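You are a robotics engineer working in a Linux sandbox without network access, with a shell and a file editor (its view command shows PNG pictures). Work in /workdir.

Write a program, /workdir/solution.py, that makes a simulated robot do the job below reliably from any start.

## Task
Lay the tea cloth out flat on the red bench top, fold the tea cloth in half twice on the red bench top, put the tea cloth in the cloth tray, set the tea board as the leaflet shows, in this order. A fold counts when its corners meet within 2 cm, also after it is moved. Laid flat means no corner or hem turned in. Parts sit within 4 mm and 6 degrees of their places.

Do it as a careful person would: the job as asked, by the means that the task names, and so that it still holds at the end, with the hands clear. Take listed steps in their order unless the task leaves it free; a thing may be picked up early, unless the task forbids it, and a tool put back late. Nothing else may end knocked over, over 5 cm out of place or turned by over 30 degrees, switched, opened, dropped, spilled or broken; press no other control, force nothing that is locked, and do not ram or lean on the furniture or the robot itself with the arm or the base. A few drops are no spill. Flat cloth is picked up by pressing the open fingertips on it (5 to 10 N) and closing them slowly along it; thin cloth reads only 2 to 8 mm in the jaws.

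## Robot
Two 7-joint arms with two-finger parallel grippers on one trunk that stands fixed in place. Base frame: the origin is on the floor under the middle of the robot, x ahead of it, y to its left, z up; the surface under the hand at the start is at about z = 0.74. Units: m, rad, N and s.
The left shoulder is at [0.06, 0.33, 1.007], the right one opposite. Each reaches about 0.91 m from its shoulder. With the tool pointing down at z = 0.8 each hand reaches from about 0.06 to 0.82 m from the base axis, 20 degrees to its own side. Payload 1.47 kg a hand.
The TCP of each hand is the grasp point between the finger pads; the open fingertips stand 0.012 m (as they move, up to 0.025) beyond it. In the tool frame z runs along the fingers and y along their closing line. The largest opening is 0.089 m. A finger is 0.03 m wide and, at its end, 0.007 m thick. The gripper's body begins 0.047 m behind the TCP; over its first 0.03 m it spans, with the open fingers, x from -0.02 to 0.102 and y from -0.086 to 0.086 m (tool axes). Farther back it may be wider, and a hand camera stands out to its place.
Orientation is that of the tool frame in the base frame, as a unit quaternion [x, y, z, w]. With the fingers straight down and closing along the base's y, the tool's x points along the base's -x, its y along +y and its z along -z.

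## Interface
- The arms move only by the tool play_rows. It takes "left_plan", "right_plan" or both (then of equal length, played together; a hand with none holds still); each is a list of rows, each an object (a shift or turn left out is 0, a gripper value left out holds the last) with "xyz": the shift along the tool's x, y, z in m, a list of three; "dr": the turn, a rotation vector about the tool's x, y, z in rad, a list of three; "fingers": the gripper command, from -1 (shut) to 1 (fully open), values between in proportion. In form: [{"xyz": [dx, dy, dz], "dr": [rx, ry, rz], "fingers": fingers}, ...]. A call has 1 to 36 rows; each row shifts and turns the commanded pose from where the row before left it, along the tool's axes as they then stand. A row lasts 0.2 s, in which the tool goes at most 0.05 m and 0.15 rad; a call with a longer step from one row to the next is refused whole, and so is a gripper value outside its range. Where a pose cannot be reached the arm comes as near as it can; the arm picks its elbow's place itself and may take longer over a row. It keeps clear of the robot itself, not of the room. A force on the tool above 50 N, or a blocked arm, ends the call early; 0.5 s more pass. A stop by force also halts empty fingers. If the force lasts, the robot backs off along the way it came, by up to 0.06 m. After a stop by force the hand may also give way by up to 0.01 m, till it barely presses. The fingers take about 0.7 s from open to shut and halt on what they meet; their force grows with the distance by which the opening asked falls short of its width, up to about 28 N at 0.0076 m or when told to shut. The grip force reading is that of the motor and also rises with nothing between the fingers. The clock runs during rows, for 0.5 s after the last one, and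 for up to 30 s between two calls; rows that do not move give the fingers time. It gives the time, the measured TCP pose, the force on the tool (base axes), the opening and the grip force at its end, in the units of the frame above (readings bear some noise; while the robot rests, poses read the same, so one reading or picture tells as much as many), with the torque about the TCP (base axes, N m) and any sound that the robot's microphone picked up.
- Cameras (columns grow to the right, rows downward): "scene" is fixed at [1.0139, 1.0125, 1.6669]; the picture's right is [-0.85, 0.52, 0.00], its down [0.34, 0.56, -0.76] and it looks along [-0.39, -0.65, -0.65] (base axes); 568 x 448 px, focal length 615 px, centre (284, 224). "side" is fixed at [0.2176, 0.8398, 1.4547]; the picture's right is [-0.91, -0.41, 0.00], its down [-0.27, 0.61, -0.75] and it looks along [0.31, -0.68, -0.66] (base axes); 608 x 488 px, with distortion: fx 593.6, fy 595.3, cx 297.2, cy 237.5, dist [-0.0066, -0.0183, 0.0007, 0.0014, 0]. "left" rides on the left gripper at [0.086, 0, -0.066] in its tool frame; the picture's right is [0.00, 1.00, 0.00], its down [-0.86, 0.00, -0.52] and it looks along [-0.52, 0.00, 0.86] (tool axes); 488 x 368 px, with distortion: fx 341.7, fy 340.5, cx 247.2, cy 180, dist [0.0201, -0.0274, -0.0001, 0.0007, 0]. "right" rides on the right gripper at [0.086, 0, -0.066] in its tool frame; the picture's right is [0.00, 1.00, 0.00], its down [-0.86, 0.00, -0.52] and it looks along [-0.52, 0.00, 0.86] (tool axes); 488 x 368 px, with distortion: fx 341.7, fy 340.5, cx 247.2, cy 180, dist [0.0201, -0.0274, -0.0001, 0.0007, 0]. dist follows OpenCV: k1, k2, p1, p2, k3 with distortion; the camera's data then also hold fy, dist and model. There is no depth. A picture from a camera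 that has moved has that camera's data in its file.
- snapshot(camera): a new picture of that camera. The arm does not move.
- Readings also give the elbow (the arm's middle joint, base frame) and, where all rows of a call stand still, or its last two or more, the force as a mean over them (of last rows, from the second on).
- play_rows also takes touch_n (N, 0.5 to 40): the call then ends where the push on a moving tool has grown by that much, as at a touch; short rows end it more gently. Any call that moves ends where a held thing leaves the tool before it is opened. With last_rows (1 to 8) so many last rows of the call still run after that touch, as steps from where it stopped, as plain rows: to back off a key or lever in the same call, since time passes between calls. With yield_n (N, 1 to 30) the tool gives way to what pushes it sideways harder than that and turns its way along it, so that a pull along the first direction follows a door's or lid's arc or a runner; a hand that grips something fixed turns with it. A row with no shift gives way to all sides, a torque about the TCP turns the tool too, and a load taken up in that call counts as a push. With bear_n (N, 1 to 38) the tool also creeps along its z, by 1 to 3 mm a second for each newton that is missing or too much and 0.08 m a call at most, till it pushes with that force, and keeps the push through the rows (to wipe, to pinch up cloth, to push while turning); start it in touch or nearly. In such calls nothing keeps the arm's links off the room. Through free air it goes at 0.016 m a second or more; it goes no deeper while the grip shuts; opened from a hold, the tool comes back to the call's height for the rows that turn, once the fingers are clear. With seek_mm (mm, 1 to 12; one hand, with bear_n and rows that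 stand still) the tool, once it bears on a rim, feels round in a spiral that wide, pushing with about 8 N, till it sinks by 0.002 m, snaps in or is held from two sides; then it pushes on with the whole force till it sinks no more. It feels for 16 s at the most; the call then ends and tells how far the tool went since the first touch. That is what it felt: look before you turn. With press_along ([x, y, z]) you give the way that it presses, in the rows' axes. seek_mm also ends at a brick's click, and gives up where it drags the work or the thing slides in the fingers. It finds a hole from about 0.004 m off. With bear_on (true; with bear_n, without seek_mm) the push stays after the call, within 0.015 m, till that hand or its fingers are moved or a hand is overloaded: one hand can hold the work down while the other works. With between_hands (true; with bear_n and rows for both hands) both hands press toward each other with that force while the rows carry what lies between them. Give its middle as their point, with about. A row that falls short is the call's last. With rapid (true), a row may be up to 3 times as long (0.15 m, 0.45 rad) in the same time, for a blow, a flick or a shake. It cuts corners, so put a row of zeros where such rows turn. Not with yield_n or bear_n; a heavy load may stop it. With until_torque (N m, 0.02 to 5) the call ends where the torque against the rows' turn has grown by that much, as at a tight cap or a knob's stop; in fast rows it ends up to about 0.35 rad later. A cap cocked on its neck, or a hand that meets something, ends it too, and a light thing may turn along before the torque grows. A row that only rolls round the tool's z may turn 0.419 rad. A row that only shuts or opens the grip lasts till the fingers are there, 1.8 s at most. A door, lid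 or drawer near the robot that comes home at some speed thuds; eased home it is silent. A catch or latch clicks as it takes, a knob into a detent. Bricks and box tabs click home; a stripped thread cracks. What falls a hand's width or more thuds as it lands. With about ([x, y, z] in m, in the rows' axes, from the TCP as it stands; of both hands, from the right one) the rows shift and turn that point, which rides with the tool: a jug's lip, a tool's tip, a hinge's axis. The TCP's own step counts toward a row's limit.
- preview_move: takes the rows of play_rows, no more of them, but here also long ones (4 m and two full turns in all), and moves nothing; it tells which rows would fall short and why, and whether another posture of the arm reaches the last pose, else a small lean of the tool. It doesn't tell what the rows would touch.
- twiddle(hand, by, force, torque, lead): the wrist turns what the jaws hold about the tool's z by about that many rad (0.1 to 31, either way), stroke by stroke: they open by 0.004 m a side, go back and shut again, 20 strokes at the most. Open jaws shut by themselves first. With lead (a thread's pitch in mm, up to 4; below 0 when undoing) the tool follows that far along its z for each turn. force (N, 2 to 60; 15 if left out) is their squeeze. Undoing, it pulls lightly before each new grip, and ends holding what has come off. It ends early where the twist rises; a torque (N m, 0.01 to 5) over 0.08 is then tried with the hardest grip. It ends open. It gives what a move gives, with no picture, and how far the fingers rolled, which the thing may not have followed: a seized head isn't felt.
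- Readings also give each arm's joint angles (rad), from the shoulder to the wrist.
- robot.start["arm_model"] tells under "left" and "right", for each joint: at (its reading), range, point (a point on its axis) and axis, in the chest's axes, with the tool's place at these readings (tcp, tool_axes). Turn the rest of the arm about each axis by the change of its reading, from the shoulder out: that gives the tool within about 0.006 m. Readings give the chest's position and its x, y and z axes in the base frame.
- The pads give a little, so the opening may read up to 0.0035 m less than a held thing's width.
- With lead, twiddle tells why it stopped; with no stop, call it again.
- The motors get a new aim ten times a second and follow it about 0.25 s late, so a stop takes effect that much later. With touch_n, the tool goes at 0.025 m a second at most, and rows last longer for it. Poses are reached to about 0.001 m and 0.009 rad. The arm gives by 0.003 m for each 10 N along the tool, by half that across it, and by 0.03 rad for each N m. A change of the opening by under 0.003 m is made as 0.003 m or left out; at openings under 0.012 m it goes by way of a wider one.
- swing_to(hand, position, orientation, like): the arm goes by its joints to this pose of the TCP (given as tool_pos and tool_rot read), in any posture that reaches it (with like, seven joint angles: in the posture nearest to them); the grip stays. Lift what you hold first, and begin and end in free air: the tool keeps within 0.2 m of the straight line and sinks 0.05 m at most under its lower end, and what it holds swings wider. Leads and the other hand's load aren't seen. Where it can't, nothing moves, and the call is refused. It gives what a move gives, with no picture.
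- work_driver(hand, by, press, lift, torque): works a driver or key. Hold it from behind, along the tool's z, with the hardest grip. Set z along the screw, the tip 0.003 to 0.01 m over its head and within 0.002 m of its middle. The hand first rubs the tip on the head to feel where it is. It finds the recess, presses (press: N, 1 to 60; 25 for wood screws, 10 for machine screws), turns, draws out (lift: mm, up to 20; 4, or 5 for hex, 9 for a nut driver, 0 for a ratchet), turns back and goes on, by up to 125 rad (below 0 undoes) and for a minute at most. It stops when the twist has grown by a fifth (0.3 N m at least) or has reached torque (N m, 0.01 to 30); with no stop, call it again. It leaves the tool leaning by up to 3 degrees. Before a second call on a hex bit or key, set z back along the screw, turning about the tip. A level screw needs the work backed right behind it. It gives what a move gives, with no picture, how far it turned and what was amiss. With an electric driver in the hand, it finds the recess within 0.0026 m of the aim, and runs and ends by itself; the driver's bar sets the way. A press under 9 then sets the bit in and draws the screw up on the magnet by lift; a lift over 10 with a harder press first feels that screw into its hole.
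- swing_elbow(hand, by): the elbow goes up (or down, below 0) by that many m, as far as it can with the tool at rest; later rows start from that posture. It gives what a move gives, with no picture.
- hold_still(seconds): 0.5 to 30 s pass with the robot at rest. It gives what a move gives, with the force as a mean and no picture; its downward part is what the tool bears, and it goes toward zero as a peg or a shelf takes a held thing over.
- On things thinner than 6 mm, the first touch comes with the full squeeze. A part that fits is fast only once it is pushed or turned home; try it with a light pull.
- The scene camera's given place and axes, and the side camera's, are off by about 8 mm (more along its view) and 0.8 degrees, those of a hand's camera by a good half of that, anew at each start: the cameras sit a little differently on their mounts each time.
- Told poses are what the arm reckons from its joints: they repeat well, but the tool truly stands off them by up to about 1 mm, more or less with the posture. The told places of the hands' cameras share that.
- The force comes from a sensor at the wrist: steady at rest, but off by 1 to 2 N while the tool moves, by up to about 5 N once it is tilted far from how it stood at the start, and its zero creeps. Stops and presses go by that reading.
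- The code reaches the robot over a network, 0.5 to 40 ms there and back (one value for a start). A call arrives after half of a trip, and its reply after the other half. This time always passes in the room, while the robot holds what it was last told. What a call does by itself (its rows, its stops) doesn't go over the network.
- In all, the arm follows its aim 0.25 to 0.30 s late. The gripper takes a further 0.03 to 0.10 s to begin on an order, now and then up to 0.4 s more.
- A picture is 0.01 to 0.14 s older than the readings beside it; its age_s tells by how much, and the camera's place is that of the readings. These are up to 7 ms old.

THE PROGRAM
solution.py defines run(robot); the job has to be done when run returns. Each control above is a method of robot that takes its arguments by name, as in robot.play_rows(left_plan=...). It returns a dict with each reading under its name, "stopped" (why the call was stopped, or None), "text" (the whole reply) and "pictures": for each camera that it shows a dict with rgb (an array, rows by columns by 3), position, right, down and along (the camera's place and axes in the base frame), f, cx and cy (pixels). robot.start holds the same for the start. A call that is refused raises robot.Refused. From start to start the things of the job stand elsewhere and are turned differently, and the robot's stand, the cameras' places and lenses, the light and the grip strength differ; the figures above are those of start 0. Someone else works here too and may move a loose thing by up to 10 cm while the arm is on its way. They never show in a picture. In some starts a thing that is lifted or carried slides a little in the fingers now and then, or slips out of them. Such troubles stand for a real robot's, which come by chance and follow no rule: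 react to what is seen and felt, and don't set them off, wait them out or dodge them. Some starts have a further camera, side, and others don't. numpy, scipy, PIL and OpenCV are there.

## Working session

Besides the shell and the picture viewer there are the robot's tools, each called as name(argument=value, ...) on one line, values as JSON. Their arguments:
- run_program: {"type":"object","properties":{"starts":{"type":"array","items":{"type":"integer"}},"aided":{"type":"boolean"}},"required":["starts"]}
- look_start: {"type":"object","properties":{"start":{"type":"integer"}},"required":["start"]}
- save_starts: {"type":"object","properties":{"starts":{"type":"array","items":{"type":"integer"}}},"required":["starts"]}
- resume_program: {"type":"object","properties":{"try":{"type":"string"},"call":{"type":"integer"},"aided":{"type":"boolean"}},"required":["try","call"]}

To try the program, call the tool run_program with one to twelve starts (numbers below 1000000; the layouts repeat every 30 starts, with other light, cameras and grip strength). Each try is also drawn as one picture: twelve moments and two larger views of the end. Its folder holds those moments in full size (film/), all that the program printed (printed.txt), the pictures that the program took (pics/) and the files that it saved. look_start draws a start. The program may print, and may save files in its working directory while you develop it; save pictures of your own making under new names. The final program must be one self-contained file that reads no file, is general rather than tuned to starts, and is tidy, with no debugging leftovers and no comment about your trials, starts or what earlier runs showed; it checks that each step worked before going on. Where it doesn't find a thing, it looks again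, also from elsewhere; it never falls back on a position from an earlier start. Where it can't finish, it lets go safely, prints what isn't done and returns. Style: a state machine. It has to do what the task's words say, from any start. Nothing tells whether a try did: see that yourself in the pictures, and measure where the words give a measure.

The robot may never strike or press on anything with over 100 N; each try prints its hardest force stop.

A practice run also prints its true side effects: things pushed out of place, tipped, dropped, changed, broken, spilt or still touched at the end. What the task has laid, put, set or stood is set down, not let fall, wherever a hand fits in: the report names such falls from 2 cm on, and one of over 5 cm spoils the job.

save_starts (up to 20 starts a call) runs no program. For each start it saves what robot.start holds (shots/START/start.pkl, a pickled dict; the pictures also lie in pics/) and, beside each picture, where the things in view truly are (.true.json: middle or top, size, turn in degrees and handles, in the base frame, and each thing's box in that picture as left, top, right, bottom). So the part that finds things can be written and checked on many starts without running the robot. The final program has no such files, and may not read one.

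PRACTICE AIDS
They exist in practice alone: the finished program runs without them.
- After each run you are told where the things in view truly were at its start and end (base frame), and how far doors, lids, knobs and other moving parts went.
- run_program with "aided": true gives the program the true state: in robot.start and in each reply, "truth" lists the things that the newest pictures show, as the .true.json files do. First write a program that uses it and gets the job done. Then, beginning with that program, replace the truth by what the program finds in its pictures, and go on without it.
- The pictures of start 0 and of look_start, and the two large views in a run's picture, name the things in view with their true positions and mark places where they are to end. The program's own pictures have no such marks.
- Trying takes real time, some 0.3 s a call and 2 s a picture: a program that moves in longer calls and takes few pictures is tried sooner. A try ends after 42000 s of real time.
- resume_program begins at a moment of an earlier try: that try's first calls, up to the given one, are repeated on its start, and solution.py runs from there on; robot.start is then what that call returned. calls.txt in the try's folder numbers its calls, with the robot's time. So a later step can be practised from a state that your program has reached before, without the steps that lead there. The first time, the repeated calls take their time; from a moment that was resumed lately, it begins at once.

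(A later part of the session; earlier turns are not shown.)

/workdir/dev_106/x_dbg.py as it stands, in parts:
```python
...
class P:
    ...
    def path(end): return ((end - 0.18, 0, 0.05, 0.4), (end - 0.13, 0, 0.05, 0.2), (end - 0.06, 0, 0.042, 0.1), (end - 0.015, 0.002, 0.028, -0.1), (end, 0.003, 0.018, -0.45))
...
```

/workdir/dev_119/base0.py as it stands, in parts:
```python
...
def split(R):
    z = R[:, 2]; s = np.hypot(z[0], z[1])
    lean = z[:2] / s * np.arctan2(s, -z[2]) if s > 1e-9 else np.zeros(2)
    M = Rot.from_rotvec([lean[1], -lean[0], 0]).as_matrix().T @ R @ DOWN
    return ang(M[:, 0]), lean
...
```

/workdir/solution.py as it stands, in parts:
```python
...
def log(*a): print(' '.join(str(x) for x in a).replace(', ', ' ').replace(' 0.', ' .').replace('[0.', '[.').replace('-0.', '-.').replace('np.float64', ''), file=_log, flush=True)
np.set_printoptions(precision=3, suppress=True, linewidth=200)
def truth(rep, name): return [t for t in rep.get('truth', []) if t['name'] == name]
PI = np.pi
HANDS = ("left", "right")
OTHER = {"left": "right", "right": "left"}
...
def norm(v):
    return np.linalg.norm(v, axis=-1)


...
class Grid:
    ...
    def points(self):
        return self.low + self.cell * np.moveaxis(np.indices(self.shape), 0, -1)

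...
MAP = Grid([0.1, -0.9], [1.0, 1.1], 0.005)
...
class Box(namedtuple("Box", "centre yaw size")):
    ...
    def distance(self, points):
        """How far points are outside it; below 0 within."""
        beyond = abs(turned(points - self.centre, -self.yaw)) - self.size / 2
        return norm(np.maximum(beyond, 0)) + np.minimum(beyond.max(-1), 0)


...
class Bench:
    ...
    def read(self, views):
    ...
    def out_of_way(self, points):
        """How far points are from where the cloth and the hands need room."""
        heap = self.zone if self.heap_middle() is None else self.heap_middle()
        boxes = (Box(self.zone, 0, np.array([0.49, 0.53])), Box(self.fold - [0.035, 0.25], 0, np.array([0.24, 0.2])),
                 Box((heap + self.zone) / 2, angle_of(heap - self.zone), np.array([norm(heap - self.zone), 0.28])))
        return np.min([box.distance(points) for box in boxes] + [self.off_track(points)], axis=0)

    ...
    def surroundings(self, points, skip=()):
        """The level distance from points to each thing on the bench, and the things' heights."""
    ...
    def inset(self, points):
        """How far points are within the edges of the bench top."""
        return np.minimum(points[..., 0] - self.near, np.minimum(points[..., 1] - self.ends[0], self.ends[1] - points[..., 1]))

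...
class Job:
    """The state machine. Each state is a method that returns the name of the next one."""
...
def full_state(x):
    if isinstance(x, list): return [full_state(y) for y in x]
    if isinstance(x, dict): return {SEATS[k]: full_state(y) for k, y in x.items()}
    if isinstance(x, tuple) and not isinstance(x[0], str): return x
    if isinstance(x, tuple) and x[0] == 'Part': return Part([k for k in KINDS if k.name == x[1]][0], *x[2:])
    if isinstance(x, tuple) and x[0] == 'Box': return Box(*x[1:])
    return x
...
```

View /workdir/runs/123_start367/film/04_273s.png

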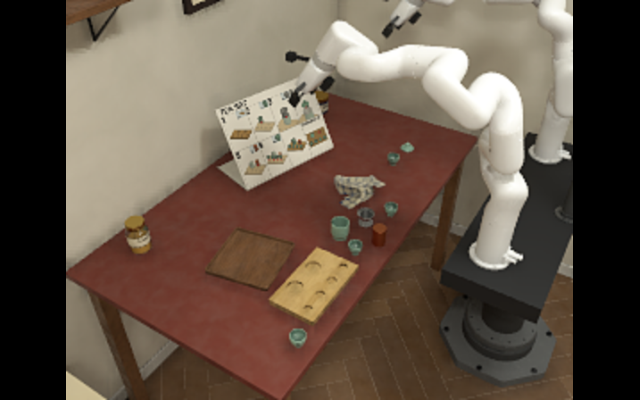

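```bash
cd /workdir; cat dev/mock3.py | cut -c1-220
```

```text
"""kinematic mock of the whole job with real survey data and a drawn cloth: catches exceptions, hand gaps and reach"""
import sys,pickle,os,time,inspect; sys.path.insert(0,'/workdir'); sys.path.insert(0,'/workdir/dev')
os.makedirs('/tmp/mock',exist_ok=True)
import numpy as np,cv2
start=pickle.load(open('/workdir/shots/0/start.pkl','rb')); os.chdir('/tmp/mock')
import solution as S
from scipy.spatial.transform import Rotation as Rot
QUIET='-q' in sys.argv
L0=S.log
if QUIET: S.log=lambda *a: L0(*a) if str(a[0]).startswith(('TROUBLE','stow','zone','Trace','SHORT')) or 'Error' in str(a[0]) else None
def load(path):
    D,T=pickle.load(open(path,'rb')); out=[]
    for tag,h,d,p,tr in D:
        v=S.View.__new__(S.View); v.__dict__.update(d); v.tag=tag; out.append(v)
    return out,T
def stack(): 
    f=sys._getframe(); n=[]
    while f: n.append(f.f_code.co_name); f=f.f_back
    return n
class Robot:
    class Refused(Exception): pass
    def __init__(s): s.start=dict(start); s.r=dict(s.start); s.r['left_joint angles']=s.r['right_joint angles']=[0]*7; s.n=0; s.told=set(); s.hangs=0; s.judged=0
    def rep(s,**k): s.n+=1; return dict(s.r,stopped=None,text='',**k)
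    def warn(s,tag,*a):
        key=(tag,[n for n in stack() if n not in ('stack','warn','play_rows','play2','nudge','call','play','move','shift')][0])
        if key not in s.told: s.told.add(key); print('  ',*key,*a)
    def play_rows(s,left_plan=None,right_plan=None,**o):
        assert not(left_plan and right_plan) or len(left_plan)==len(right_plan)
        part='take' in stack()
        if 'lower' in stack() and o.get('touch_n') and abs(np.sum([r['xyz'] for r in left_plan or right_plan],0)[2])>.015:
            h='left' if left_plan else 'right'; s.play2(left_plan,right_plan,part); s.r[h+'_tool_pos']=s.r[h+'_tool_pos']+[0,0,.025]; return dict(s.rep(),stopped='touch')
        return s.play2(left_plan,right_plan,part)
    def play2(s,left_plan,right_plan,part):
        for i in range(len(left_plan or right_plan)):
            assert i<36
            for h,P in(('left',left_plan),('right',right_plan)):
                if not P: continue
                r=P[i]; R=Rot.from_quat(s.r[h+'_tool_rot']); assert S.norm(r.get('xyz',[0]))<=.0501 and S.norm(r.get('dr',[0]))<=.1501,r
                s.r[h+'_tool_pos']=np.array(s.r[h+'_tool_pos'])+R.apply(r.get('xyz',[0,0,0]))
                s.r[h+'_tool_rot']=(R*Rot.from_rotvec(r.get('dr',[0,0,0]))).as_quat()
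                if 'fingers' in r:
                    w=(r['fingers']+1)/2*.089; s.r[h+'_width']=w if w>0 else s.r[h+'_width']-.021 if part else .004 if 'squeeze_edge' in stack() else .0024
            a=S.Arms(s); a.last=s.r; g=S.arm_gap({h:a.pose(h) for h in S.HANDS})
            if g<0.0: s.warn('GAP',round(g,3),a.pose('left'),a.pose('right'))
            for h in S.HANDS:
                p=a.pose(h); d=S.wrist_distance(h,p)
                if d>.655 or d<.15: s.warn('REACH '+h,round(d,3),p)
                if abs(S.twist(h,p,p[3]))>2.8: s.warn('TWIST '+h,round(S.twist(h,p,p[3]),2),p)
                b=Robot.job.bench
                if b.zone is not None and not part and p[2]<1.0 and not {'carry','let_go','lower','seat','take_up'}&set(stack()):
                    sh=S.hand_shape(s.r[h+'_width']); C=p[:3]+sh[:,:3]@S.rotation(p).T; cl=b.clutter; b.clutter=cl&False; D,H=b.surroundings(C); b.clutter=cl
                    G=np.hypot(np.maximum(D,0),np.maximum(C[:,2:]-.74-H,0))-sh[:,3:]
                    if G.min()<0 and 'stow' not in stack(): s.warn('HIT '+h,round(G.min(),3),'height',H[np.argmin(G.min(0))],p)
        s.r['time']+=.2*(i+1)+.5
        return s.rep()
    def swing_to(s,hand,position,orientation,like=None): s.r[hand+'_tool_pos']=position; s.r[hand+'_tool_rot']=orientation; return s.rep()
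    def hold_still(s,seconds): s.r['time']+=seconds; return s.rep()
    def snapshot(s,camera):
        if camera=='scene': return dict(truth=[])
        N=stack(); b=Robot.job.bench
        if 'squeeze_edge' in N: return dict(pictures={camera:dict(start['pictures'][camera],rgb=np.zeros((368,488,3),np.uint8)+np.uint8([130,60,55]))},truth=[])
        if not {'look','hanging_tip','find_tray'}&set(N): return dict(pictures={camera:start['pictures'][camera]},truth=[])
        R=Rot.from_quat(s.r[camera+'_tool_rot']).as_matrix(); A=R@S.CAMERA_AXES; o=S.OTHER[camera]
        pic=dict(start['pictures'][camera],right=A[:,0],down=A[:,1],along=A[:,2],position=s.r[camera+'_tool_pos']+R@S.CAMERA_AT)
        im=np.zeros((368,488,3),np.uint8)+np.uint8([130,60,55]); v=S.View(dict(pic,rgb=im),.089); p=np.array(s.r[o+'_tool_pos']); col=(210,180,150)
        def rect(c,a,b_,yaw=0): return np.c_[c+S.turned(np.array([[a*i,b_*j] for i,j in((1,1),(1,-1),(-1,-1),(-1,1))])/2,yaw),np.full(4,.742)]
        if 'hanging_tip' in N:
            s.hangs+=1; L=.25 if s.hangs<9 else .41; Ro=Rot.from_quat(s.r[o+'_tool_rot']).as_matrix()
            P=p+np.array([[0,0,0],[.02,.01,L],[.05,0,L-.06],[-.05,0,L-.06],[0,.05,L-.06],[0,-.05,L-.06]])@Ro.T
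        elif 'find_tray' in N: P=rect(b.tray.centre,.21,.21,b.tray.yaw); col=(160,92,72)
        elif 'judge_tray' in N: P=rect(b.tray.centre,.148,.148)
        elif 'side_corner' in N: P=rect(p[:2]+[.145,-S.SIDE[o]*.145],.29,.29)
        elif 'judge' in N or 'shift_heap' in N:
            s.judged+='judge' in N; P=rect(Robot.job.cloth_at,.15,.15) if s.judged<2 else rect(b.zone,*[(.2,.29),(.2,.29),(.2,.29),(.27,.29),(.27,.29),(.27,.29),(.297,.297)][min(s.judged-2,6)],.1)
        elif 'loose_corners' in N: P=rect(b.fold-[.056,0],.146,.297)
        elif 'stow' in N or 'fold' in N: P=rect(b.tray.centre if s.r['left_tool_pos'][1]>b.zone[1]+.2 else Robot.job.cloth_at,.148,.148)
        else: P=rect(b.zone,.295,.295)
        cv2.fillConvexPoly(im,cv2.convexHull((16*v.project(P)).astype(np.int32)),col,cv2.LINE_AA,4)
        return dict(pictures={camera:dict(pic,rgb=im)},truth=[])
init=S.Job.__init__
def keep(j,r): init(j,r); Robot.job=j
S.Job.__init__=keep; read=S.Bench.read; outline=S.Bench.outline; fp=S.find_parts; S.tip_from_views=lambda V,c: np.array([.01,0,-.25 if Robot.job.tries['hang']<2 else -.39]); S.held_error=S.side_shot=lambda *a:None
for n in [a for a in sys.argv[1:] if a[0]!='-']:
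    V,T=load(f'/workdir/runs/071_start{n}/data.pkl'); t0=time.time(); sv=[v for v in V if v.tag=='survey']; print('==',n)
    S.Bench.read=lambda b,views: read(b,sv) if b.zone is None else setattr(b,'clutter',b.clutter&False) if Robot.job.done>2 else setattr(b,'clutter',Robot.clutter.copy()); S.Bench.outline=lambda b,views: outline(b,sv)
    def cal(b):
        B=[v for v in V if v.tag=='board']; Robot.clutter=b.clutter.copy()
        if B: b.board=max((b.board,b.board._replace(yaw=S.wrap(b.board.yaw+S.PI))),key=lambda x:S.recess_darkness(B[0],x).sum())
    S.Bench.calibrate=cal; S.fit_board=lambda v,b,m,c:(b,m); S.save_board=lambda *a:None; S.Parts.strays=lambda *a:[]
    S.find_parts=lambda v,base=0: fp(v,base) if hasattr(v,'tag') else [S.Part(p.kind,p.at) for p in Robot.job.bench.loose+list(Robot.job.bench.seated.values())]
    r=Robot(); S.run(r); print(n,'calls',r.n,'time %.0f cpu %.0f'%(r.r['time'],time.time()-t0),Robot.job.tries)
```

```bash
cd /workdir; cat > dev/ld.py <<'E'
"""loads a saved state into a Job without a robot"""
import sys,pickle,os,glob; sys.path.insert(0,'/workdir')
import numpy as np,cv2
start=pickle.load(open('/workdir/shots/0/start.pkl','rb'))
import solution as S
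class R:
    class Refused(Exception): pass
    start=start
def states(run): return sorted(glob.glob('/workdir/runs/%s/state*.pkl'%run),key=lambda f: float(f.split('state')[-1][:-4]))
def load(f):
    j=S.Job(R()); state,n,j.arms.mounts,j.arms.rest,B,keep=pickle.load(open(f,'rb'))
    j.bench.__dict__.update({k:S.full_state(v) for k,v in B.items()}); j.__dict__.update(keep); j.bench.seated=j.bench.seated or {}
    return j,state
def draw(b,extra=None,k=2):
    C=S.MAP.points(); im=np.zeros(S.MAP.shape+(3,),np.uint8); im[b.top]=(60,60,120)
    im[b.top&(b.out_of_way(C)<0)]=(90,90,170)
    if extra is not None: im[extra]=(60,140,60)
    im[b.clutter]=(200,200,200)
    for box,c in((b.board,(0,200,230)),(b.tray,(30,80,130)),(b.leaflet,(255,255,255))): im[box.distance(C)<0]=c
    for p in b.loose: im[S.norm(C-p.at)<p.kind.radius]=(200,200,0) if b.out_of_way(p.at)>0 else (0,0,255)
    return cv2.resize(im[::-1,::-1][:,:360],None,fx=k,fy=k,interpolation=cv2.INTER_NEAREST)
E
cd dev; python3 - <<'E'
from ld import *
j,s=load('/workdir/runs/123_start367/state226.8.pkl'); b=j.bench
print(b.ends,b.near,b.zone,[(p.kind.name,p.at,round(float(b.out_of_way(p.at)),3)) for p in b.loose])
C=S.MAP.points(); d,h=b.surroundings(C); room=(d-np.where(h>.066,.05,0)).min(-1)
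ok=(room>.05)&(b.inset(C)>.05)&(b.out_of_way(C)>.012)
a=draw(b,ok)
j,s=load('/workdir/runs/123_start367/state66.0.pkl'); b=j.bench
cv2.imwrite('/workdir/view/a.png',np.hstack([draw(b),a]))
E
```

```text
clock 00:43:13
[-0.325  1.   ] 0.32 [ 0.52 -0.01] [('cup', array([0.538, 0.039]), -0.216), ('strainer', array([0.46, 0.4 ]), 0.022), ('cup', array([0.42, 0.54]), 0.125), ('caddy', array([0.38, 0.46]), 0.114), ('lid', array([ 0.534, -0.082]), -0.193), ('cup', array([0.405, 0.319]), 0.055), ('cup', array([0.38, 0.92]), 0.267), ('pot', array([0.5, 0.5]), 0.057)]
```

View /workdir/view/a.png

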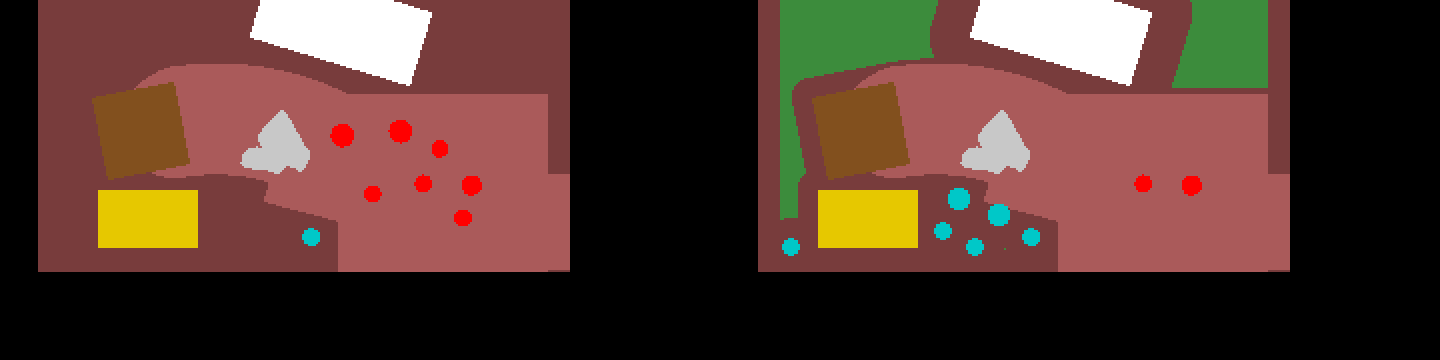

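```bash
cd /workdir; cat dev/stows.py; python3 dev/stows.py 123; for r in runs/123_*; do echo $r $(grep -a -e '^chord' $r/log.txt | tr '\n' ' '); grep -a -e 'max2d' $r/log.txt | grep -v -e raised -e '^in ' -e '^shut' | cut -c1-150; done
```

```text
import sys,glob,pickle,re,numpy as np
np.set_printoptions(linewidth=200)
def frame(f):
    t=pickle.load(open(f,'rb'))[2][0]; C=np.array(t['own_corners']); m=np.array(t['centre'][:2]) if 'centre' in t else np.array(t['middle'][:2])
    d=C[:,:2].mean(0)-m; a=np.arctan2(d[1],d[0])-3*np.pi/4; R=np.array([[np.cos(a),np.sin(a)],[-np.sin(a),np.cos(a)]])
    return np.c_[C[:,:2]@R.T,C[:,2]],a
A=[]
for p in sys.argv[1:]:
  for d in sorted(glob.glob('/workdir/runs/%s_*'%p)):
    s=open(d+'/log.txt').read(); m=re.search(r'> stow[^>]*?o(\d+) sides[^>]*> judge_tray[^>]*?o(\d+) sides',s)
    if not m: continue
    (B,_),(T,a)=[frame(d+'/sight%02d.pkl'%int(k)) for k in m.groups()]
    b=np.argmin(B[:,2]); two=min(((b+1)%4,(b+3)%4),key=lambda k:B[k,2]+T[k,2]); o=[b,two,(b+2)%4,(two+2)%4]
    B,T=[1000*(X[o]-X[o][1]) for X in (B,T)]; sp=lambda X:np.linalg.norm(X[:,None]-X[None],axis=-1).max()
    f=lambda X:' '.join('%3d,%3d|'%(x[0],x[1]) for x in np.round(X[[0,2,3]]))
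    print(d[-12:].replace('_start','.'),'%4.0f'%np.degrees(a%(2*np.pi)),'%3.0f->%3.0f'%(sp(B),sp(T)),' before',f(B),' change',f(T-B),' after',f(T),'z',np.round(T[3,2]-T[0,2])); A.append((T-B)[[0,2,3],:2])
print(np.round(np.median(A,0),1).tolist(),np.round(np.std(A,0),1).tolist())
123.346   81  20-> 18  before  10,-10|   3, -3|  -5, -3|  change  -1, -3|  -2,  0|   1, -2|  after   9,-13|   1, -3|  -4, -5| z 8.0
123.349   70  17-> 15  before   1,  1|   0,  0|  -8,-12|  change  -1, -1|   0,  0|   2,  1|  after   0,  0|   0,  0|  -7,-11| z 7.0
123.350   23  11-> 10  before   2, -2|  -1, -4|  -3,-10|  change  -2, -1|   0,  0|   1,  1|  after   0, -3|  -1, -4|  -2, -9| z 5.0
123.351   73  17-> 12  before   3,  0|  -3, -7|  -8,-11|  change  -1, -1|   3,  2|   6,  2|  after   2, -1|   0, -5|  -2, -9| z 9.0
123.352   63  20-> 23  before   2,  3|   1,  0|  -2, -9|  change  -2,  0|  -1,  1|   5, -7|  after   0,  3|   0,  1|   4,-16| z 12.0
123.353   83  15-> 13  before   1, -1|  -1, -8|  -7,-13|  change  -1, -1|   0,  0|   3,  1|  after   0, -2|  -1, -8|  -4,-13| z 4.0
123.361   87  16-> 13  before   2,  1|  -7, -2|  -8,-10|  change  -3, -1|   4,  2|   4,  0|  after  -1,  0|  -3,  0|  -4,-10| z 7.0
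123.365   98  15-> 14  before   5,  0|  -1,  0|  -5,-10|  change  -2, -2|   1,  1|   0, -1|  after   3, -1|   0,  1|  -5,-11| z 6.0
123.371   66  12-> 12  before   1,  0|  -6,  7|  -6,  2|  change  -1, -1|   0,  0|   0, -1|  after   0, -1|  -6,  7|  -6,  2| z 8.0
[[-1.2, -1.0], [0.3, 0.3], [1.6, -0.3]] [[0.9, 0.8], [1.8, 0.8], [2.2, 2.5]]
runs/123_start346 chord .059 tip to far end .259 length .306
flat max2d 281 max3d 282 [[3 142 19] [-5 -135 43] [-11 -139 44] [13 133 9]] top .794
held max2d 18 max3d 44 [[-2 9 19] [1 -1 38] [-7 -8 50] [7 1 9]] top .791
      max2d 17 max3d 20 [[-2 4 16] [1 1 16] [-7 1 20] [8 -6 9]] top .762
      max2d 17 max3d 20 [[-2 4 16] [1 1 16] [-7 1 20] [8 -6 9]] top .762
      max2d 16 max3d 18 [[-5 -1 17] [-2 0 18] [-1 -6 20] [9 6 12]] top .763
runs/123_start347
runs/123_start348 chord .061 tip to far end .267 length .301
flat max2d 292 max3d 293 [[8 141 3] [7 142 1] [-13 -149 23] [-3 -134 54]] top .794
held max2d 30 max3d 41 [[-1 11 3] [-2 11 1] [-9 -18 29] [11 -4 27]] top .785
      max2d 23 max3d 24 [[1 8 3] [-1 8 1] [-8 -14 9] [8 -1 6]] top .76
      max2d 23 max3d 24 [[1 8 3] [-1 8 1] [-8 -14 9] [8 -1 6]] top .76
runs/123_start349 chord .056 tip to far end .254 length .299
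flat max2d 275 max3d 282 [[-1 136 6] [6 -138 65] [-3 -136 54] [0 138 1]] top .805
held max2d 40 max3d 68 [[-3 14 5] [7 -3 50] [-2 -25 56] [-2 15 1]] top .796
      max2d 16 max3d 17 [[2 3 2] [2 3 4] [-6 -9 7] [3 4 1]] top .77
      max2d 16 max3d 17 [[2 3 2] [2 3 4] [-6 -9 7] [3 4 1]] top .77
      max2d 13 max3d 15 [[-2 2 8] [-2 2 9] [6 -8 13] [-2 2 6]] top .767
runs/123_start350 chord .055 tip to far end .259 length .304
flat max2d 284 max3d 286 [[2 142 8] [-1 -141 46] [-2 -142 44] [3 141 1]] top .794
held max2d 20 max3d 46 [[0 10 8] [2 -7 44] [-1 -10 43] [1 9 1]] top .79
      max2d 10 max3d 11 [[1 4 3] [0 0 4] [-2 -6 5] [3 2 1]] top .761
      max2d 10 max3d 11 [[1 4 3] [0 0 4] [-2 -6 5] [3 2 1]] top .761
      max2d 9 max3d 10 [[-1 4 8] [0 0 9] [1 -5 11] [0 1 6]] top .762
runs/123_start351 chord .061 tip to far end .255 length .304
flat max2d 288 max3d 291 [[2 143 6] [-1 -142 45] [-6 -144 43] [5 144 1]] top .795
held max2d 28 max3d 54 [[1 12 6] [2 -10 45] [-6 -14 47] [4 13 1]] top .79
      max2d 16 max3d 17 [[2 5 4] [-1 -3 8] [-6 -6 9] [5 5 1]] top .756
      max2d 16 max3d 17 [[2 5 4] [-1 -3 8] [-6 -6 9] [5 5 1]] top .756
      max2d 9 max3d 12 [[-4 1 10] [1 0 14] [4 -3 15] [-2 3 6]] top .761
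runs/123_start352 chord .056 tip to far end .255 length .305
flat max2d 286 max3d 289 [[-3 -141 50] [-3 -143 43] [4 143 1] [3 140 2]] top .793
held max2d 28 max3d 54 [[1 -6 43] [-2 -16 47] [1 12 1] [0 8 2]] top .791
      max2d 13 max3d 20 [[1 2 8] [-2 -8 16] [2 5 1] [0 2 2]] top .764
      max2d 13 max3d 20 [[1 2 8] [-2 -8 16] [2 5 1] [0 2 2]] top .764
      max2d 20 max3d 23 [[-4 1 14] [13 -3 18] [-6 2 6] [-3 1 8]] top .764
runs/123_start353 chord .062 tip to far end .258 length .303
flat max2d 286 max3d 288 [[5 142 7] [-3 -140 43] [-8 -144 42] [6 142 1]] top .792
held max2d 22 max3d 44 [[0 10 7] [2 -8 36] [-4 -12 39] [1 9 1]] top .788
      max2d 15 max3d 15 [[2 5 3] [1 -3 5] [-5 -8 5] [3 4 1]] top .759
      max2d 15 max3d 15 [[2 5 3] [1 -3 5] [-5 -8 5] [3 4 1]] top .759
      max2d 13 max3d 13 [[-5 2 8] [3 0 9] [7 -3 10] [-3 2 6]] top .762
runs/123_start361 chord .058 tip to far end .255 length .305
flat max2d 290 max3d 292 [[-4 -140 47] [3 -146 35] [1 144 1] [-1 142 3]] top .794
held max2d 24 max3d 53 [[-3 -7 45] [-1 -13 48] [3 10 1] [1 9 3]] top .793
      max2d 15 max3d 16 [[-4 1 4] [-5 -7 7] [5 4 1] [3 3 2]] top .763
      max2d 15 max3d 16 [[-4 1 4] [-5 -7 7] [5 4 1] [3 3 2]] top .763
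      max2d 11 max3d 13 [[-3 -1 10] [7 -3 13] [-3 1 6] [-3 2 8]] top .762
runs/123_start365 chord .053 tip to far end .257 length .309
flat max2d 288 max3d 291 [[-2 -144 45] [-4 -142 38] [5 144 2] [0 143 5]] top .794
held max2d 24 max3d 47 [[1 -6 45] [-3 -13 42] [4 10 2] [-1 10 5]] top .79
      max2d 14 max3d 15 [[-1 3 4] [-5 -7 7] [5 3 1] [0 3 3]] top .763
      max2d 14 max3d 15 [[-1 3 4] [-5 -7 7] [5 3 1] [0 3 3]] top .763
      max2d 13 max3d 14 [[-4 0 10] [9 -3 12] [-2 3 6] [-3 0 8]] top .765
runs/123_start367
runs/123_start371 chord .051 tip to far end .246 length .309
flat max2d 287 max3d 291 [[1 -143 47] [2 -143 42] [-2 144 1] [0 141 3]] top .8
held max2d 22 max3d 57 [[-4 -9 54] [-2 -11 54] [2 11 1] [4 8 3]] top .796
      max2d 10 max3d 12 [[-3 5 7] [-3 0 9] [4 -2 1] [3 -2 2]] top .758
      max2d 10 max3d 12 [[-3 5 7] [-3 0 9] [4 -2 1] [3 -2 2]] top .758
      max2d 10 max3d 12 [[-6 0 12] [-1 -3 14] [4 2 6] [3 2 7]] top .762
```

```bash
cd /workdir; python3 dev/stows.py 106 107 108 109 110 111 112 113 114 115 116 117 118 119 120 121 122 2>/dev/null | cut -c1-60,92-150; for p in 106 110 114 118 119 120 121 122 123; do f=$(ls -d runs/${p}_* | head -1); echo $p $(grep -a -e 'end = length' $f/solution.py) $(grep -a -A1 '^FLAP_TRACK' $f/solution.py | tail -1); done
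```

```text
107.332   64  11-> 13  before  -1,  2|   4,  4|   7, -4|  ch  after  -1,  2|   5,  4|   8, -6| z 5.0
107.334   77  14-> 16  before   3,  1|   6,  1|  -4, -7|  ch  after   1, -4|   4,  1|  11,  3| z 10.0
107.336   13   7-> 11  before   1,  1|   6,  1|   4, -3|  ch  after  -4, -4|   4,  2|   6, -1| z -3.0
107.338   72   7-> 21  before   3, -2|   5,  1|   1,  1|  ch  after  -2, -4|   5,  2|  16,  7| z 5.0
107.339   74   5->  9  before   0, -2|   3, -2|  -1, -3|  ch  after  -2, -6|   3, -1|   3,  0| z 5.0
107.340   71  17-> 17  before   2,  2|   1,  2|  -2, -5|  ch  after  -2,  0|  -1,  3|  -3, -7| z 15.0
107.342   38  12-> 19  before   3,  2|   8,  1|   2, -4|  ch  after   2,  1|   6,  1|  16,  5| z 11.0
107.343   71   5-> 31  before   4, -1|   3, -1|   1, -2|  ch  after -15,-14|   6,  2|   7,  7| z 3.0
107.345   84   7->  7  before   2, -1|   6, -1|   2, -3|  ch  after  -2, -3|   4, -3|   1, -5| z 5.0
108.343   69   5->  6  before   4, -1|   3, -1|   1, -2|  ch  after   1, -2|   2,  0|   3,  0| z 5.0
109.343   66   5->  9  before   4, -1|   3, -1|   1, -2|  ch  after   2, -2|   3,  0|   8,  1| z 5.0
110.338   70   7-> 22  before   3, -2|   5,  1|   1,  1|  ch  after   0, -4|   5,  1|  18,  9| z 4.0
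111.338   71   7-> 21  before   3, -2|   5,  1|   1,  1|  ch  after  -2, -5|   4,  1|  15,  7| z 5.0
112.338   67   7-> 34  before   3, -2|   5,  1|   1,  1|  ch  after -26,-16|   4,  2|   2,  3| z 4.0
113.338   70   7-> 22  before   3, -2|   5,  1|   1,  1|  ch  after  -1, -4|   5,  2|  18,  7| z 5.0
114.338   71   7-> 16  before   3, -2|   5,  1|   1,  1|  ch  after  -1,-11|   6, -1|   8,  2| z 4.0
115.338   75   7-> 18  before   3, -2|   5,  1|   1,  1|  ch  after  -7,-10|   3,  2|   4,  4| z 5.0
116.338   70   7->  7  before   3, -2|   5,  1|   1,  1|  ch  after   0, -3|   2,  2|  -3,  1| z 4.0
117.338   74   7-> 18  before   3, -2|   5,  1|   1,  1|  ch  after  -1, -9|   1, -4|  13,  2| z 5.0
118.338   70   7->  7  before   3, -2|   5,  1|   1,  1|  ch  after   0, -3|   2,  2|  -3,  1| z 4.0
119.338   71   7-> 23  before   3, -2|   5,  1|   1,  1|  ch  after -15,-14|   2,  1|  -2,  0| z 4.0
[[-3.7, -2.6], [-1.3, 0.4], [4.1, 2.1]] [[7.1, 4.1], [1.6, 1
106 end = length - P.short
110 end = length - 0.043 (0.18, 0, 0.05, 0.4), (0.13, 0, 0.05, 0.2), (0.06, 0, 0.042, 0.1), (0.015, 0.002, 0.028, -0.1), (0, 0.003, 0.018, -0.45))
114 end = length - 0.043 (0.18, 0, 0.05, 0.4), (0.13, 0, 0.05, 0.2), (0.06, 0, 0.042, 0.1), (0.015, 0.002, 0.028, -0.1), (0, 0.003, 0.018, -0.45))
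118 end = length - 0.043 (0.18, 0, 0.05, 0.4), (0.13, 0, 0.05, 0.2), (0.06, 0, 0.042, 0.1), (0.015, 0.002, 0.028, -0.1), (0, 0.003, 0.018, -0.45))
119 end = length - 0.043 (0.18, 0, 0.05, 0.4), (0.13, 0, 0.05, 0.2), (0.06, 0, 0.042, 0.1), (0.015, 0.002, 0.028, -0.1), (0, 0.003, 0.018, -0.45))
120 end = length - 0.043 (0.18, 0, 0.05, 0.4), (0.13, 0, 0.05, 0.2), (0.06, 0, 0.042, 0.1), (0.015, 0, 0.028, -0.1), (0, -0.001, 0.018, -0.45))
121 end = length - 0.043 (0.18, 0, 0.05, 0.4), (0.13, 0, 0.05, 0.2), (0.06, 0, 0.042, 0.1), (0.015, 0, 0.028, -0.1), (0, -0.001, 0.018, -0.45))
122 end = length - 0.043 (0.18, 0, 0.05, 0.4), (0.13, 0, 0.05, 0.2), (0.06, 0, 0.042, 0.1), (0.015, 0, 0.028, -0.1), (0, -0.001, 0.018, -0.45))
123 end = length - 0.043 (0.18, 0, 0.05, 0.4), (0.13, 0, 0.05, 0.2), (0.06, 0, 0.042, 0.1), (0.015, 0, 0.028, -0.1), (0, -0.001, 0.018, -0.45))
```

```bash
cd /workdir; cat > dev/folds.py <<'E'
import sys,glob,re,numpy as np
def arr(l): return np.array([[float(v) for v in g.split()] for g in re.findall(r'\[([-\d ]+)\]',l)])
A=[]
for p in sys.argv[1:]:
  for d in sorted(glob.glob('/workdir/runs/%s_*'%p)):
    s=open(d+'/log.txt').read()
    for m in re.finditer(r'chord (\S+) tip to far end (\S+) length (\S+)\n(flat.*)\n(?:[^h].*\n)*?(held max.*)\n(?:.*\n){0,4}?\s+o\d+ sides (\[.*?\]).*\n(\s+max2d.*)\n',s):
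        F,H,E=[arr(m.group(k)) for k in (4,5,7)]
        lo=np.argsort(-F[:,1]); b=lo[:2][np.argmin(F[lo[:2],2])]; two=[k for k in lo[:2] if k!=b][0]; o=[b,two,(b+2)%4,(two+2)%4]
        f=lambda X,z=0:' '.join(('%3d,%3d'%(x[0],x[1]))+(',%2d'%x[2] if z else '')+'|' for x in (X[o]-X[two]*[1,1,0])[[0,2,3]])
        print(d[-12:].replace('_start','.'),m.group(1),m.group(2),m.group(3),'flat',f(F)[9:],'held',f(H,1)[12:],'end',f(E,1),m.group(6),int(np.linalg.norm(E[:,None]-E[None],axis=-1).max()))
        A.append((E[o]-E[two])[[0,2,3],:2])
print(np.round(np.median(A,0),1).tolist(),np.round(np.std(A,0),1).tolist())
E
python3 dev/folds.py 107 120 121; python3 dev/folds.py 123; diff <(sed -n '/^class Strip/,/def squeeze_edge/p' runs/107_start332/solution.py) <(sed -n '/^class Strip/,/def squeeze_edge/p' runs/123_start346/solution.py)
```

```text
107.332 .053 .256 .304 flat  -4,-277|  -1,-275| held   7, -9,43|   9,-16,42| end  -1,  3, 1|   4,  5, 3|   7, -3, 6| [148 147 144 146] 11
107.334 .054 .255 .302 flat  11,-286|  -1,-289| held  10,-26,52|  -2,-26,46| end   3,  1, 1|   6,  1,13|  -4, -7,10| [148 148 146 144] 13
107.336 .056 .254 .302 flat  -2,-279|  -2,-279| held  12, -7,37|   6,-14,45| end   1,  1, 1|   6,  1, 5|   4, -3, 6| [143 146 145 144] 7
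107.338 .059 .257 .310 flat  -4,-282|  -6,-290| held   6,-10,41|   1,-18,54| end   3, -2, 1|   5,  1, 6|   1,  1, 7| [145 147 146 144] 7
107.339 .057 .257 .305 flat  -1,-280|  -2,-285| held   6,-14,40|   1,-21,52| end   0, -2, 1|   4, -2, 5|  -1, -3, 5| [145 149 148 145] 5
107.340 .055 .255 .308 flat  -4,-284|  -4,-286| held   4,-13,46|   2,-21,51| end   2,  2, 1|   1,  2, 3|  -2, -5,16| [148 147 146 150] 17
107.342 .058 .258 .303 flat  -4,-278|  -7,-281| held  11, -9,36|   3,-19,46| end   3,  2, 1|   8,  1, 6|   2, -4,11| [147 146 146 147] 11
107.343 .055 .252 .305 flat   6,-281|   6,-286| held   9,-15,48|   7,-21,57| end   4, -1, 1|   3, -1, 4|   1, -2, 5| [146 146 145 144] 5
107.345 .053 .252 .306 flat   8,-278|   6,-286| held  11,-13,42|   6,-20,53| end   2, -1, 1|   7, -1, 5|   2, -3, 6| [144 146 146 144] 7
[[2.0, 1.0], [5.0, 1.0], [1.0, -3.0]] [[1.5, 1.8], [2.0, 1.9], [3.1, 2.0]]
123.346 .059 .259 .306 flat  -8,-277| -14,-281| held   3,-10,38|  -5,-17,50| end  10,-10, 9|   3, -3,16|  -5, -3,20| [148 146 145 150] 19
123.348 .061 .267 .301 flat -11,-275| -21,-290| held  12,-15,27|  -8,-29,29| end  -2,  0, 1|   7, -9, 6|  -9,-22, 9| [154 147 147 149] 24
123.349 .056 .254 .299 flat   7,-274|  -2,-272| held  10,-17,50|   1,-39,56| end   1,  1, 1|   0,  0, 4|  -8,-12, 7| [151 146 145 146] 16
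123.350 .055 .259 .304 flat  -3,-283|  -4,-284| held   2,-17,44|  -1,-20,43| end   2, -2, 1|  -1, -4, 4|  -3,-10, 5| [147 146 143 150] 10
123.351 .061 .255 .304 flat  -3,-285|  -8,-287| held   1,-22,45|  -7,-26,47| end   3,  0, 1|  -3, -8, 8|  -8,-11, 9| [153 147 146 146] 17
123.352 .056 .255 .305 flat  -6,-281|  -6,-283| held   1,-14,43|  -2,-24,47| end   2,  3, 1|   1,  0, 8|  -2,-10,16| [147 145 145 147] 20
123.353 .062 .258 .303 flat  -8,-282| -13,-286| held   2,-18,36|  -4,-22,39| end   1, -1, 1|  -1, -8, 5|  -7,-13, 5| [147 145 147 150] 14
123.361 .058 .255 .305 flat  -3,-282|   4,-288| held  -4,-16,45|  -2,-22,48| end   2,  1, 1|  -7, -2, 4|  -8,-10, 7| [153 146 145 145] 16
123.365 .053 .257 .309 flat  -2,-287|  -4,-285| held   2,-16,45|  -2,-23,42| end   5,  0, 1|  -1,  0, 4|  -5,-10, 7| [146 144 146 151] 15
123.371 .051 .246 .309 flat   1,-284|   2,-284| held  -8,-17,54|  -6,-19,54| end   1,  0, 1|  -6,  7, 7|  -6,  2, 9| [152 151 146 147] 11
[[2.0, 0.0], [-1.0, -2.5], [-6.5, -10.0]] [[3.0, 3.3], [3.9, 4.6], [2.2, 5.9]]
```

```bash
cd /workdir; cat dev/seq.sh; dev/seq.sh 123_start34[78] 2>/dev/null | cut -c1-900; cat dev/pics.sh; dev/pics.sh 7 0.62 123.347:4-38
```

```text
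#!/bin/bash
# seq.sh PREFIX : compact state sequence of each run
cd /workdir; python3 - $1 <<'Q'
import sys,glob,re
for d in sorted(glob.glob('runs/%s_*'%sys.argv[1])):
    out=[];wall=0;last=None
    for l in open(d+'/log.txt'):
        if l.startswith('>'):
            w=l.split(); wall=w[-1]; s=w[1]
            k={'judge':'','clear':'c','hang':'h','take_up':'UP','shake_out':'UP','open_kite':'K','lay_anew':'A','smooth':'S','draw_hem':'D','slide_heap':'sl','tow':'t','sweep':'W','turn_over':'TURN','set_board':'b','wake':''}.get(s,s)
            if k: out.append(k+('@'+w[3] if s in('fold','stow','turn_over') else ''))
            last=s
        elif l.startswith('TROUBLE'): out.append('!'+('' if 'let_go' in l else '('+' '.join(l.split()[2:5])+')'))
        elif last=='judge' and ' sides ' in l:
            m=re.search(r'(o\d+) .*area +([\d.]+).*true \(?([\w.]+)',l); out.append('[%s %s]'%(m[1],m[3]))
        elif 'max2d' in l and l.startswith('   '): out.append('<'+l.split()[1]+'>')
        elif l.startswith('zone'): out.append(l.strip()[4:].split('parts')[0])
    print(d[-3:],'wall',wall,' '.join(out).replace('c c','cc').replace('c c','cc').replace('h h','hh').replace('h h','hh'))
Q
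#!/bin/bash
# pics.sh cols scale RUN:first-last ... : montage of o*.png
cd /workdir; python3 - "$@" <<'Q'
import sys,glob,os,numpy as np; sys.path.insert(0,'/workdir/dev'); from mont import mont
cols=int(sys.argv[1]); F=[];L=[]
for a in sys.argv[3:]:
    r,n=a.split(':'); p,s=r.split('.'); d=glob.glob('runs/%s_start%s*'%(p,s))[0]; N=[]
    for x in n.split(','):
        x=[int(y) for y in x.split('-')]; N+=range(x[0],x[-1]+1)
    for k in N:
        f=d+'/o%02d.png'%k
        if os.path.exists(f): F.append(f); L.append('%s o%d'%(s,k))
mont(F,'view/a.png',cols,float(sys.argv[2]),L)
Q
```

View /workdir/view/a.png

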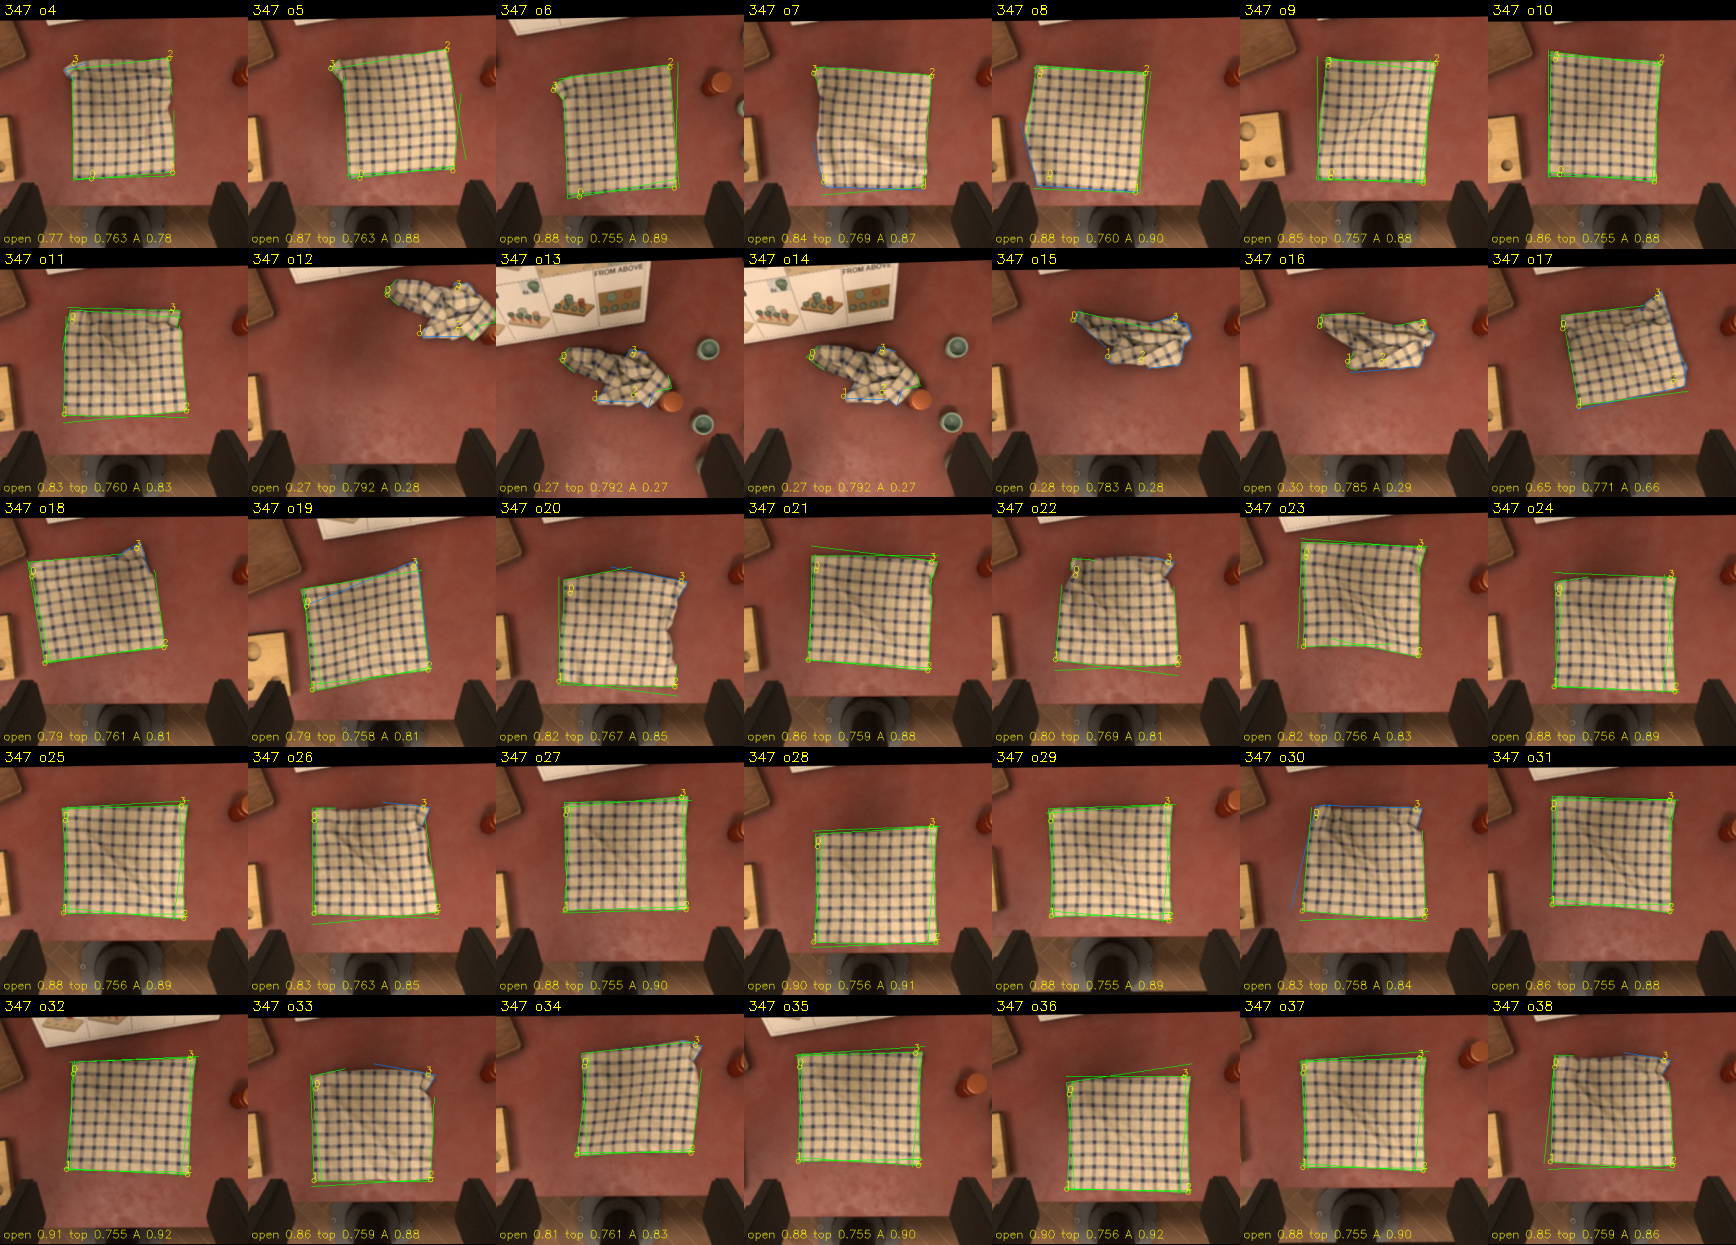

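```bash
cd /workdir; grep -a '^zone' runs/123_start34[78]/log.txt;  dev/seq.sh 123 | grep -e '^34[78]' -e '^352' | cut -c1-1100; grep -a -A1 '> lay_anew' runs/123_start347/log.txt | grep -v '^--' | paste - - | cut -c1-200
```

```text
runs/123_start347/log.txt:zone [.525 .   ] near .325 far .76 parts 8
runs/123_start348/log.txt:zone [ .57 -.08] near .38 far .85 parts 8
347 wall 2748  [.525 .   ] near .325 far .76  ccccc [o1 0.25] sl [o2 0.28] D [o3 0.46] A [o4 0.77] t [o5 0.87] S [o6 0.88] A [o7 0.84] t [o8 0.88] S [o9 0.85] S [o10 0.86] A [o11 0.83] S [o12 0.27] sl [o13 0.27] sl [o14 0.27] D [o15 0.28] D [o16 0.3] A [o17 0.65] t [o18 0.79] S [o19 0.79] A [o20 0.82] S [o21 0.86] A [o22 0.8] S [o23 0.82] t [o24 0.88] S [o25 0.88] A [o26 0.83] S [o27 0.88] t [o28 0.9] S [o29 0.88] A [o30 0.83] S [o31 0.86] S [o32 0.91] A [o33 0.86] S [o34 0.81] S [o35 0.88] t [o36 0.9] S [o37 0.88] A [o38 0.85] S
348 wall 2680  [ .57 -.08] near .38 far .85  cc !(move was stopped:) survey cccccc [o1 0.24] D [o2 0.26] A [o3 0.82] S [o4 0.96] S [o5 0.9] t [o6 0.93] A [o7 0.92] S [o8 0.9] S [o9 0.93] A [o10 0.86] S [o11 0.91] S [o12 0.95] A [o13 0.84] S [o14 0.9] S [o15 0.99] t [o16 0.98] TURN@544 [o17 0.69] t [o18 0.7] t [o19 0.71] A [o20 0.79] t [o21 0.8] S [o22 0.75] sl [o23 0.75] A [o24 0.76] t [o25 0.78] t [o26 0.79] A !(pinchholds no) [o27 0.75] D [o28 0.76] A [o29 0.95] S [o30 0.98] S [o31 0.98] fold@814 <23> !(folds are not) [o39 0.27] <23> UP [o40 0.47] A
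352 wall 2206  [.48  .035] near .275 far .835  cccccccc [o1 0.24] sl [o2 0.27] D [o3 0.49] A [o4 0.95] S [o5 0.94] t [o6 0.97] A [o7 0.9] S [o8 0.94] S [o9 1.0] S [o10 1.0] t [o11 0.99] A [o12 0.95] S [o13 1.0] S [o14 1.0] A [o15 0.93] S [o16 1.0] fold@491 <13> stow@543 <13> judge_tray <20> survey b b b b b b b b b b b b b
> lay_anew call 160 t 270.8 wall 331	hems [((1.5) 3.1 -1)]
> lay_anew call 220 t 406.9 wall 548	hems [((1.8) .1 1) ((2.0) 1.6 -1) ((2.4) -3.0 -1)]
> lay_anew call 303 t 588.8 wall 805	hems [((2.4) 3.1 -1) ((0.1) -1.6 -1) ((4.1) -.0 1)]
> lay_anew call 387 t 793.8 wall 1104	hems [((0.1) -3.0 -1)]
> lay_anew call 447 t 928.3 wall 1326	hems [((-5.6) .2 1) ((2.4) -2.9 -1)]
> lay_anew call 492 t 1026.6 wall 1493	hems [((1.8) 3.1 -1) ((4.3) -.1 1)]
> lay_anew call 574 t 1218.2 wall 1779	hems [((4.6) -.1 1) ((3.5) -3.1 -1)]
> lay_anew call 657 t 1403.1 wall 2045	hems [((5.1) -.0 1) ((5.0) -3.1 -1)]
> lay_anew call 729 t 1569.4 wall 2283	hems [((8.4) -3.1 -1) ((4.6) -.0 1)]
> lay_anew call 836 t 1807.0 wall 2573	hems [((6.8) -.0 1) ((5.3) -3.1 -1)]
```

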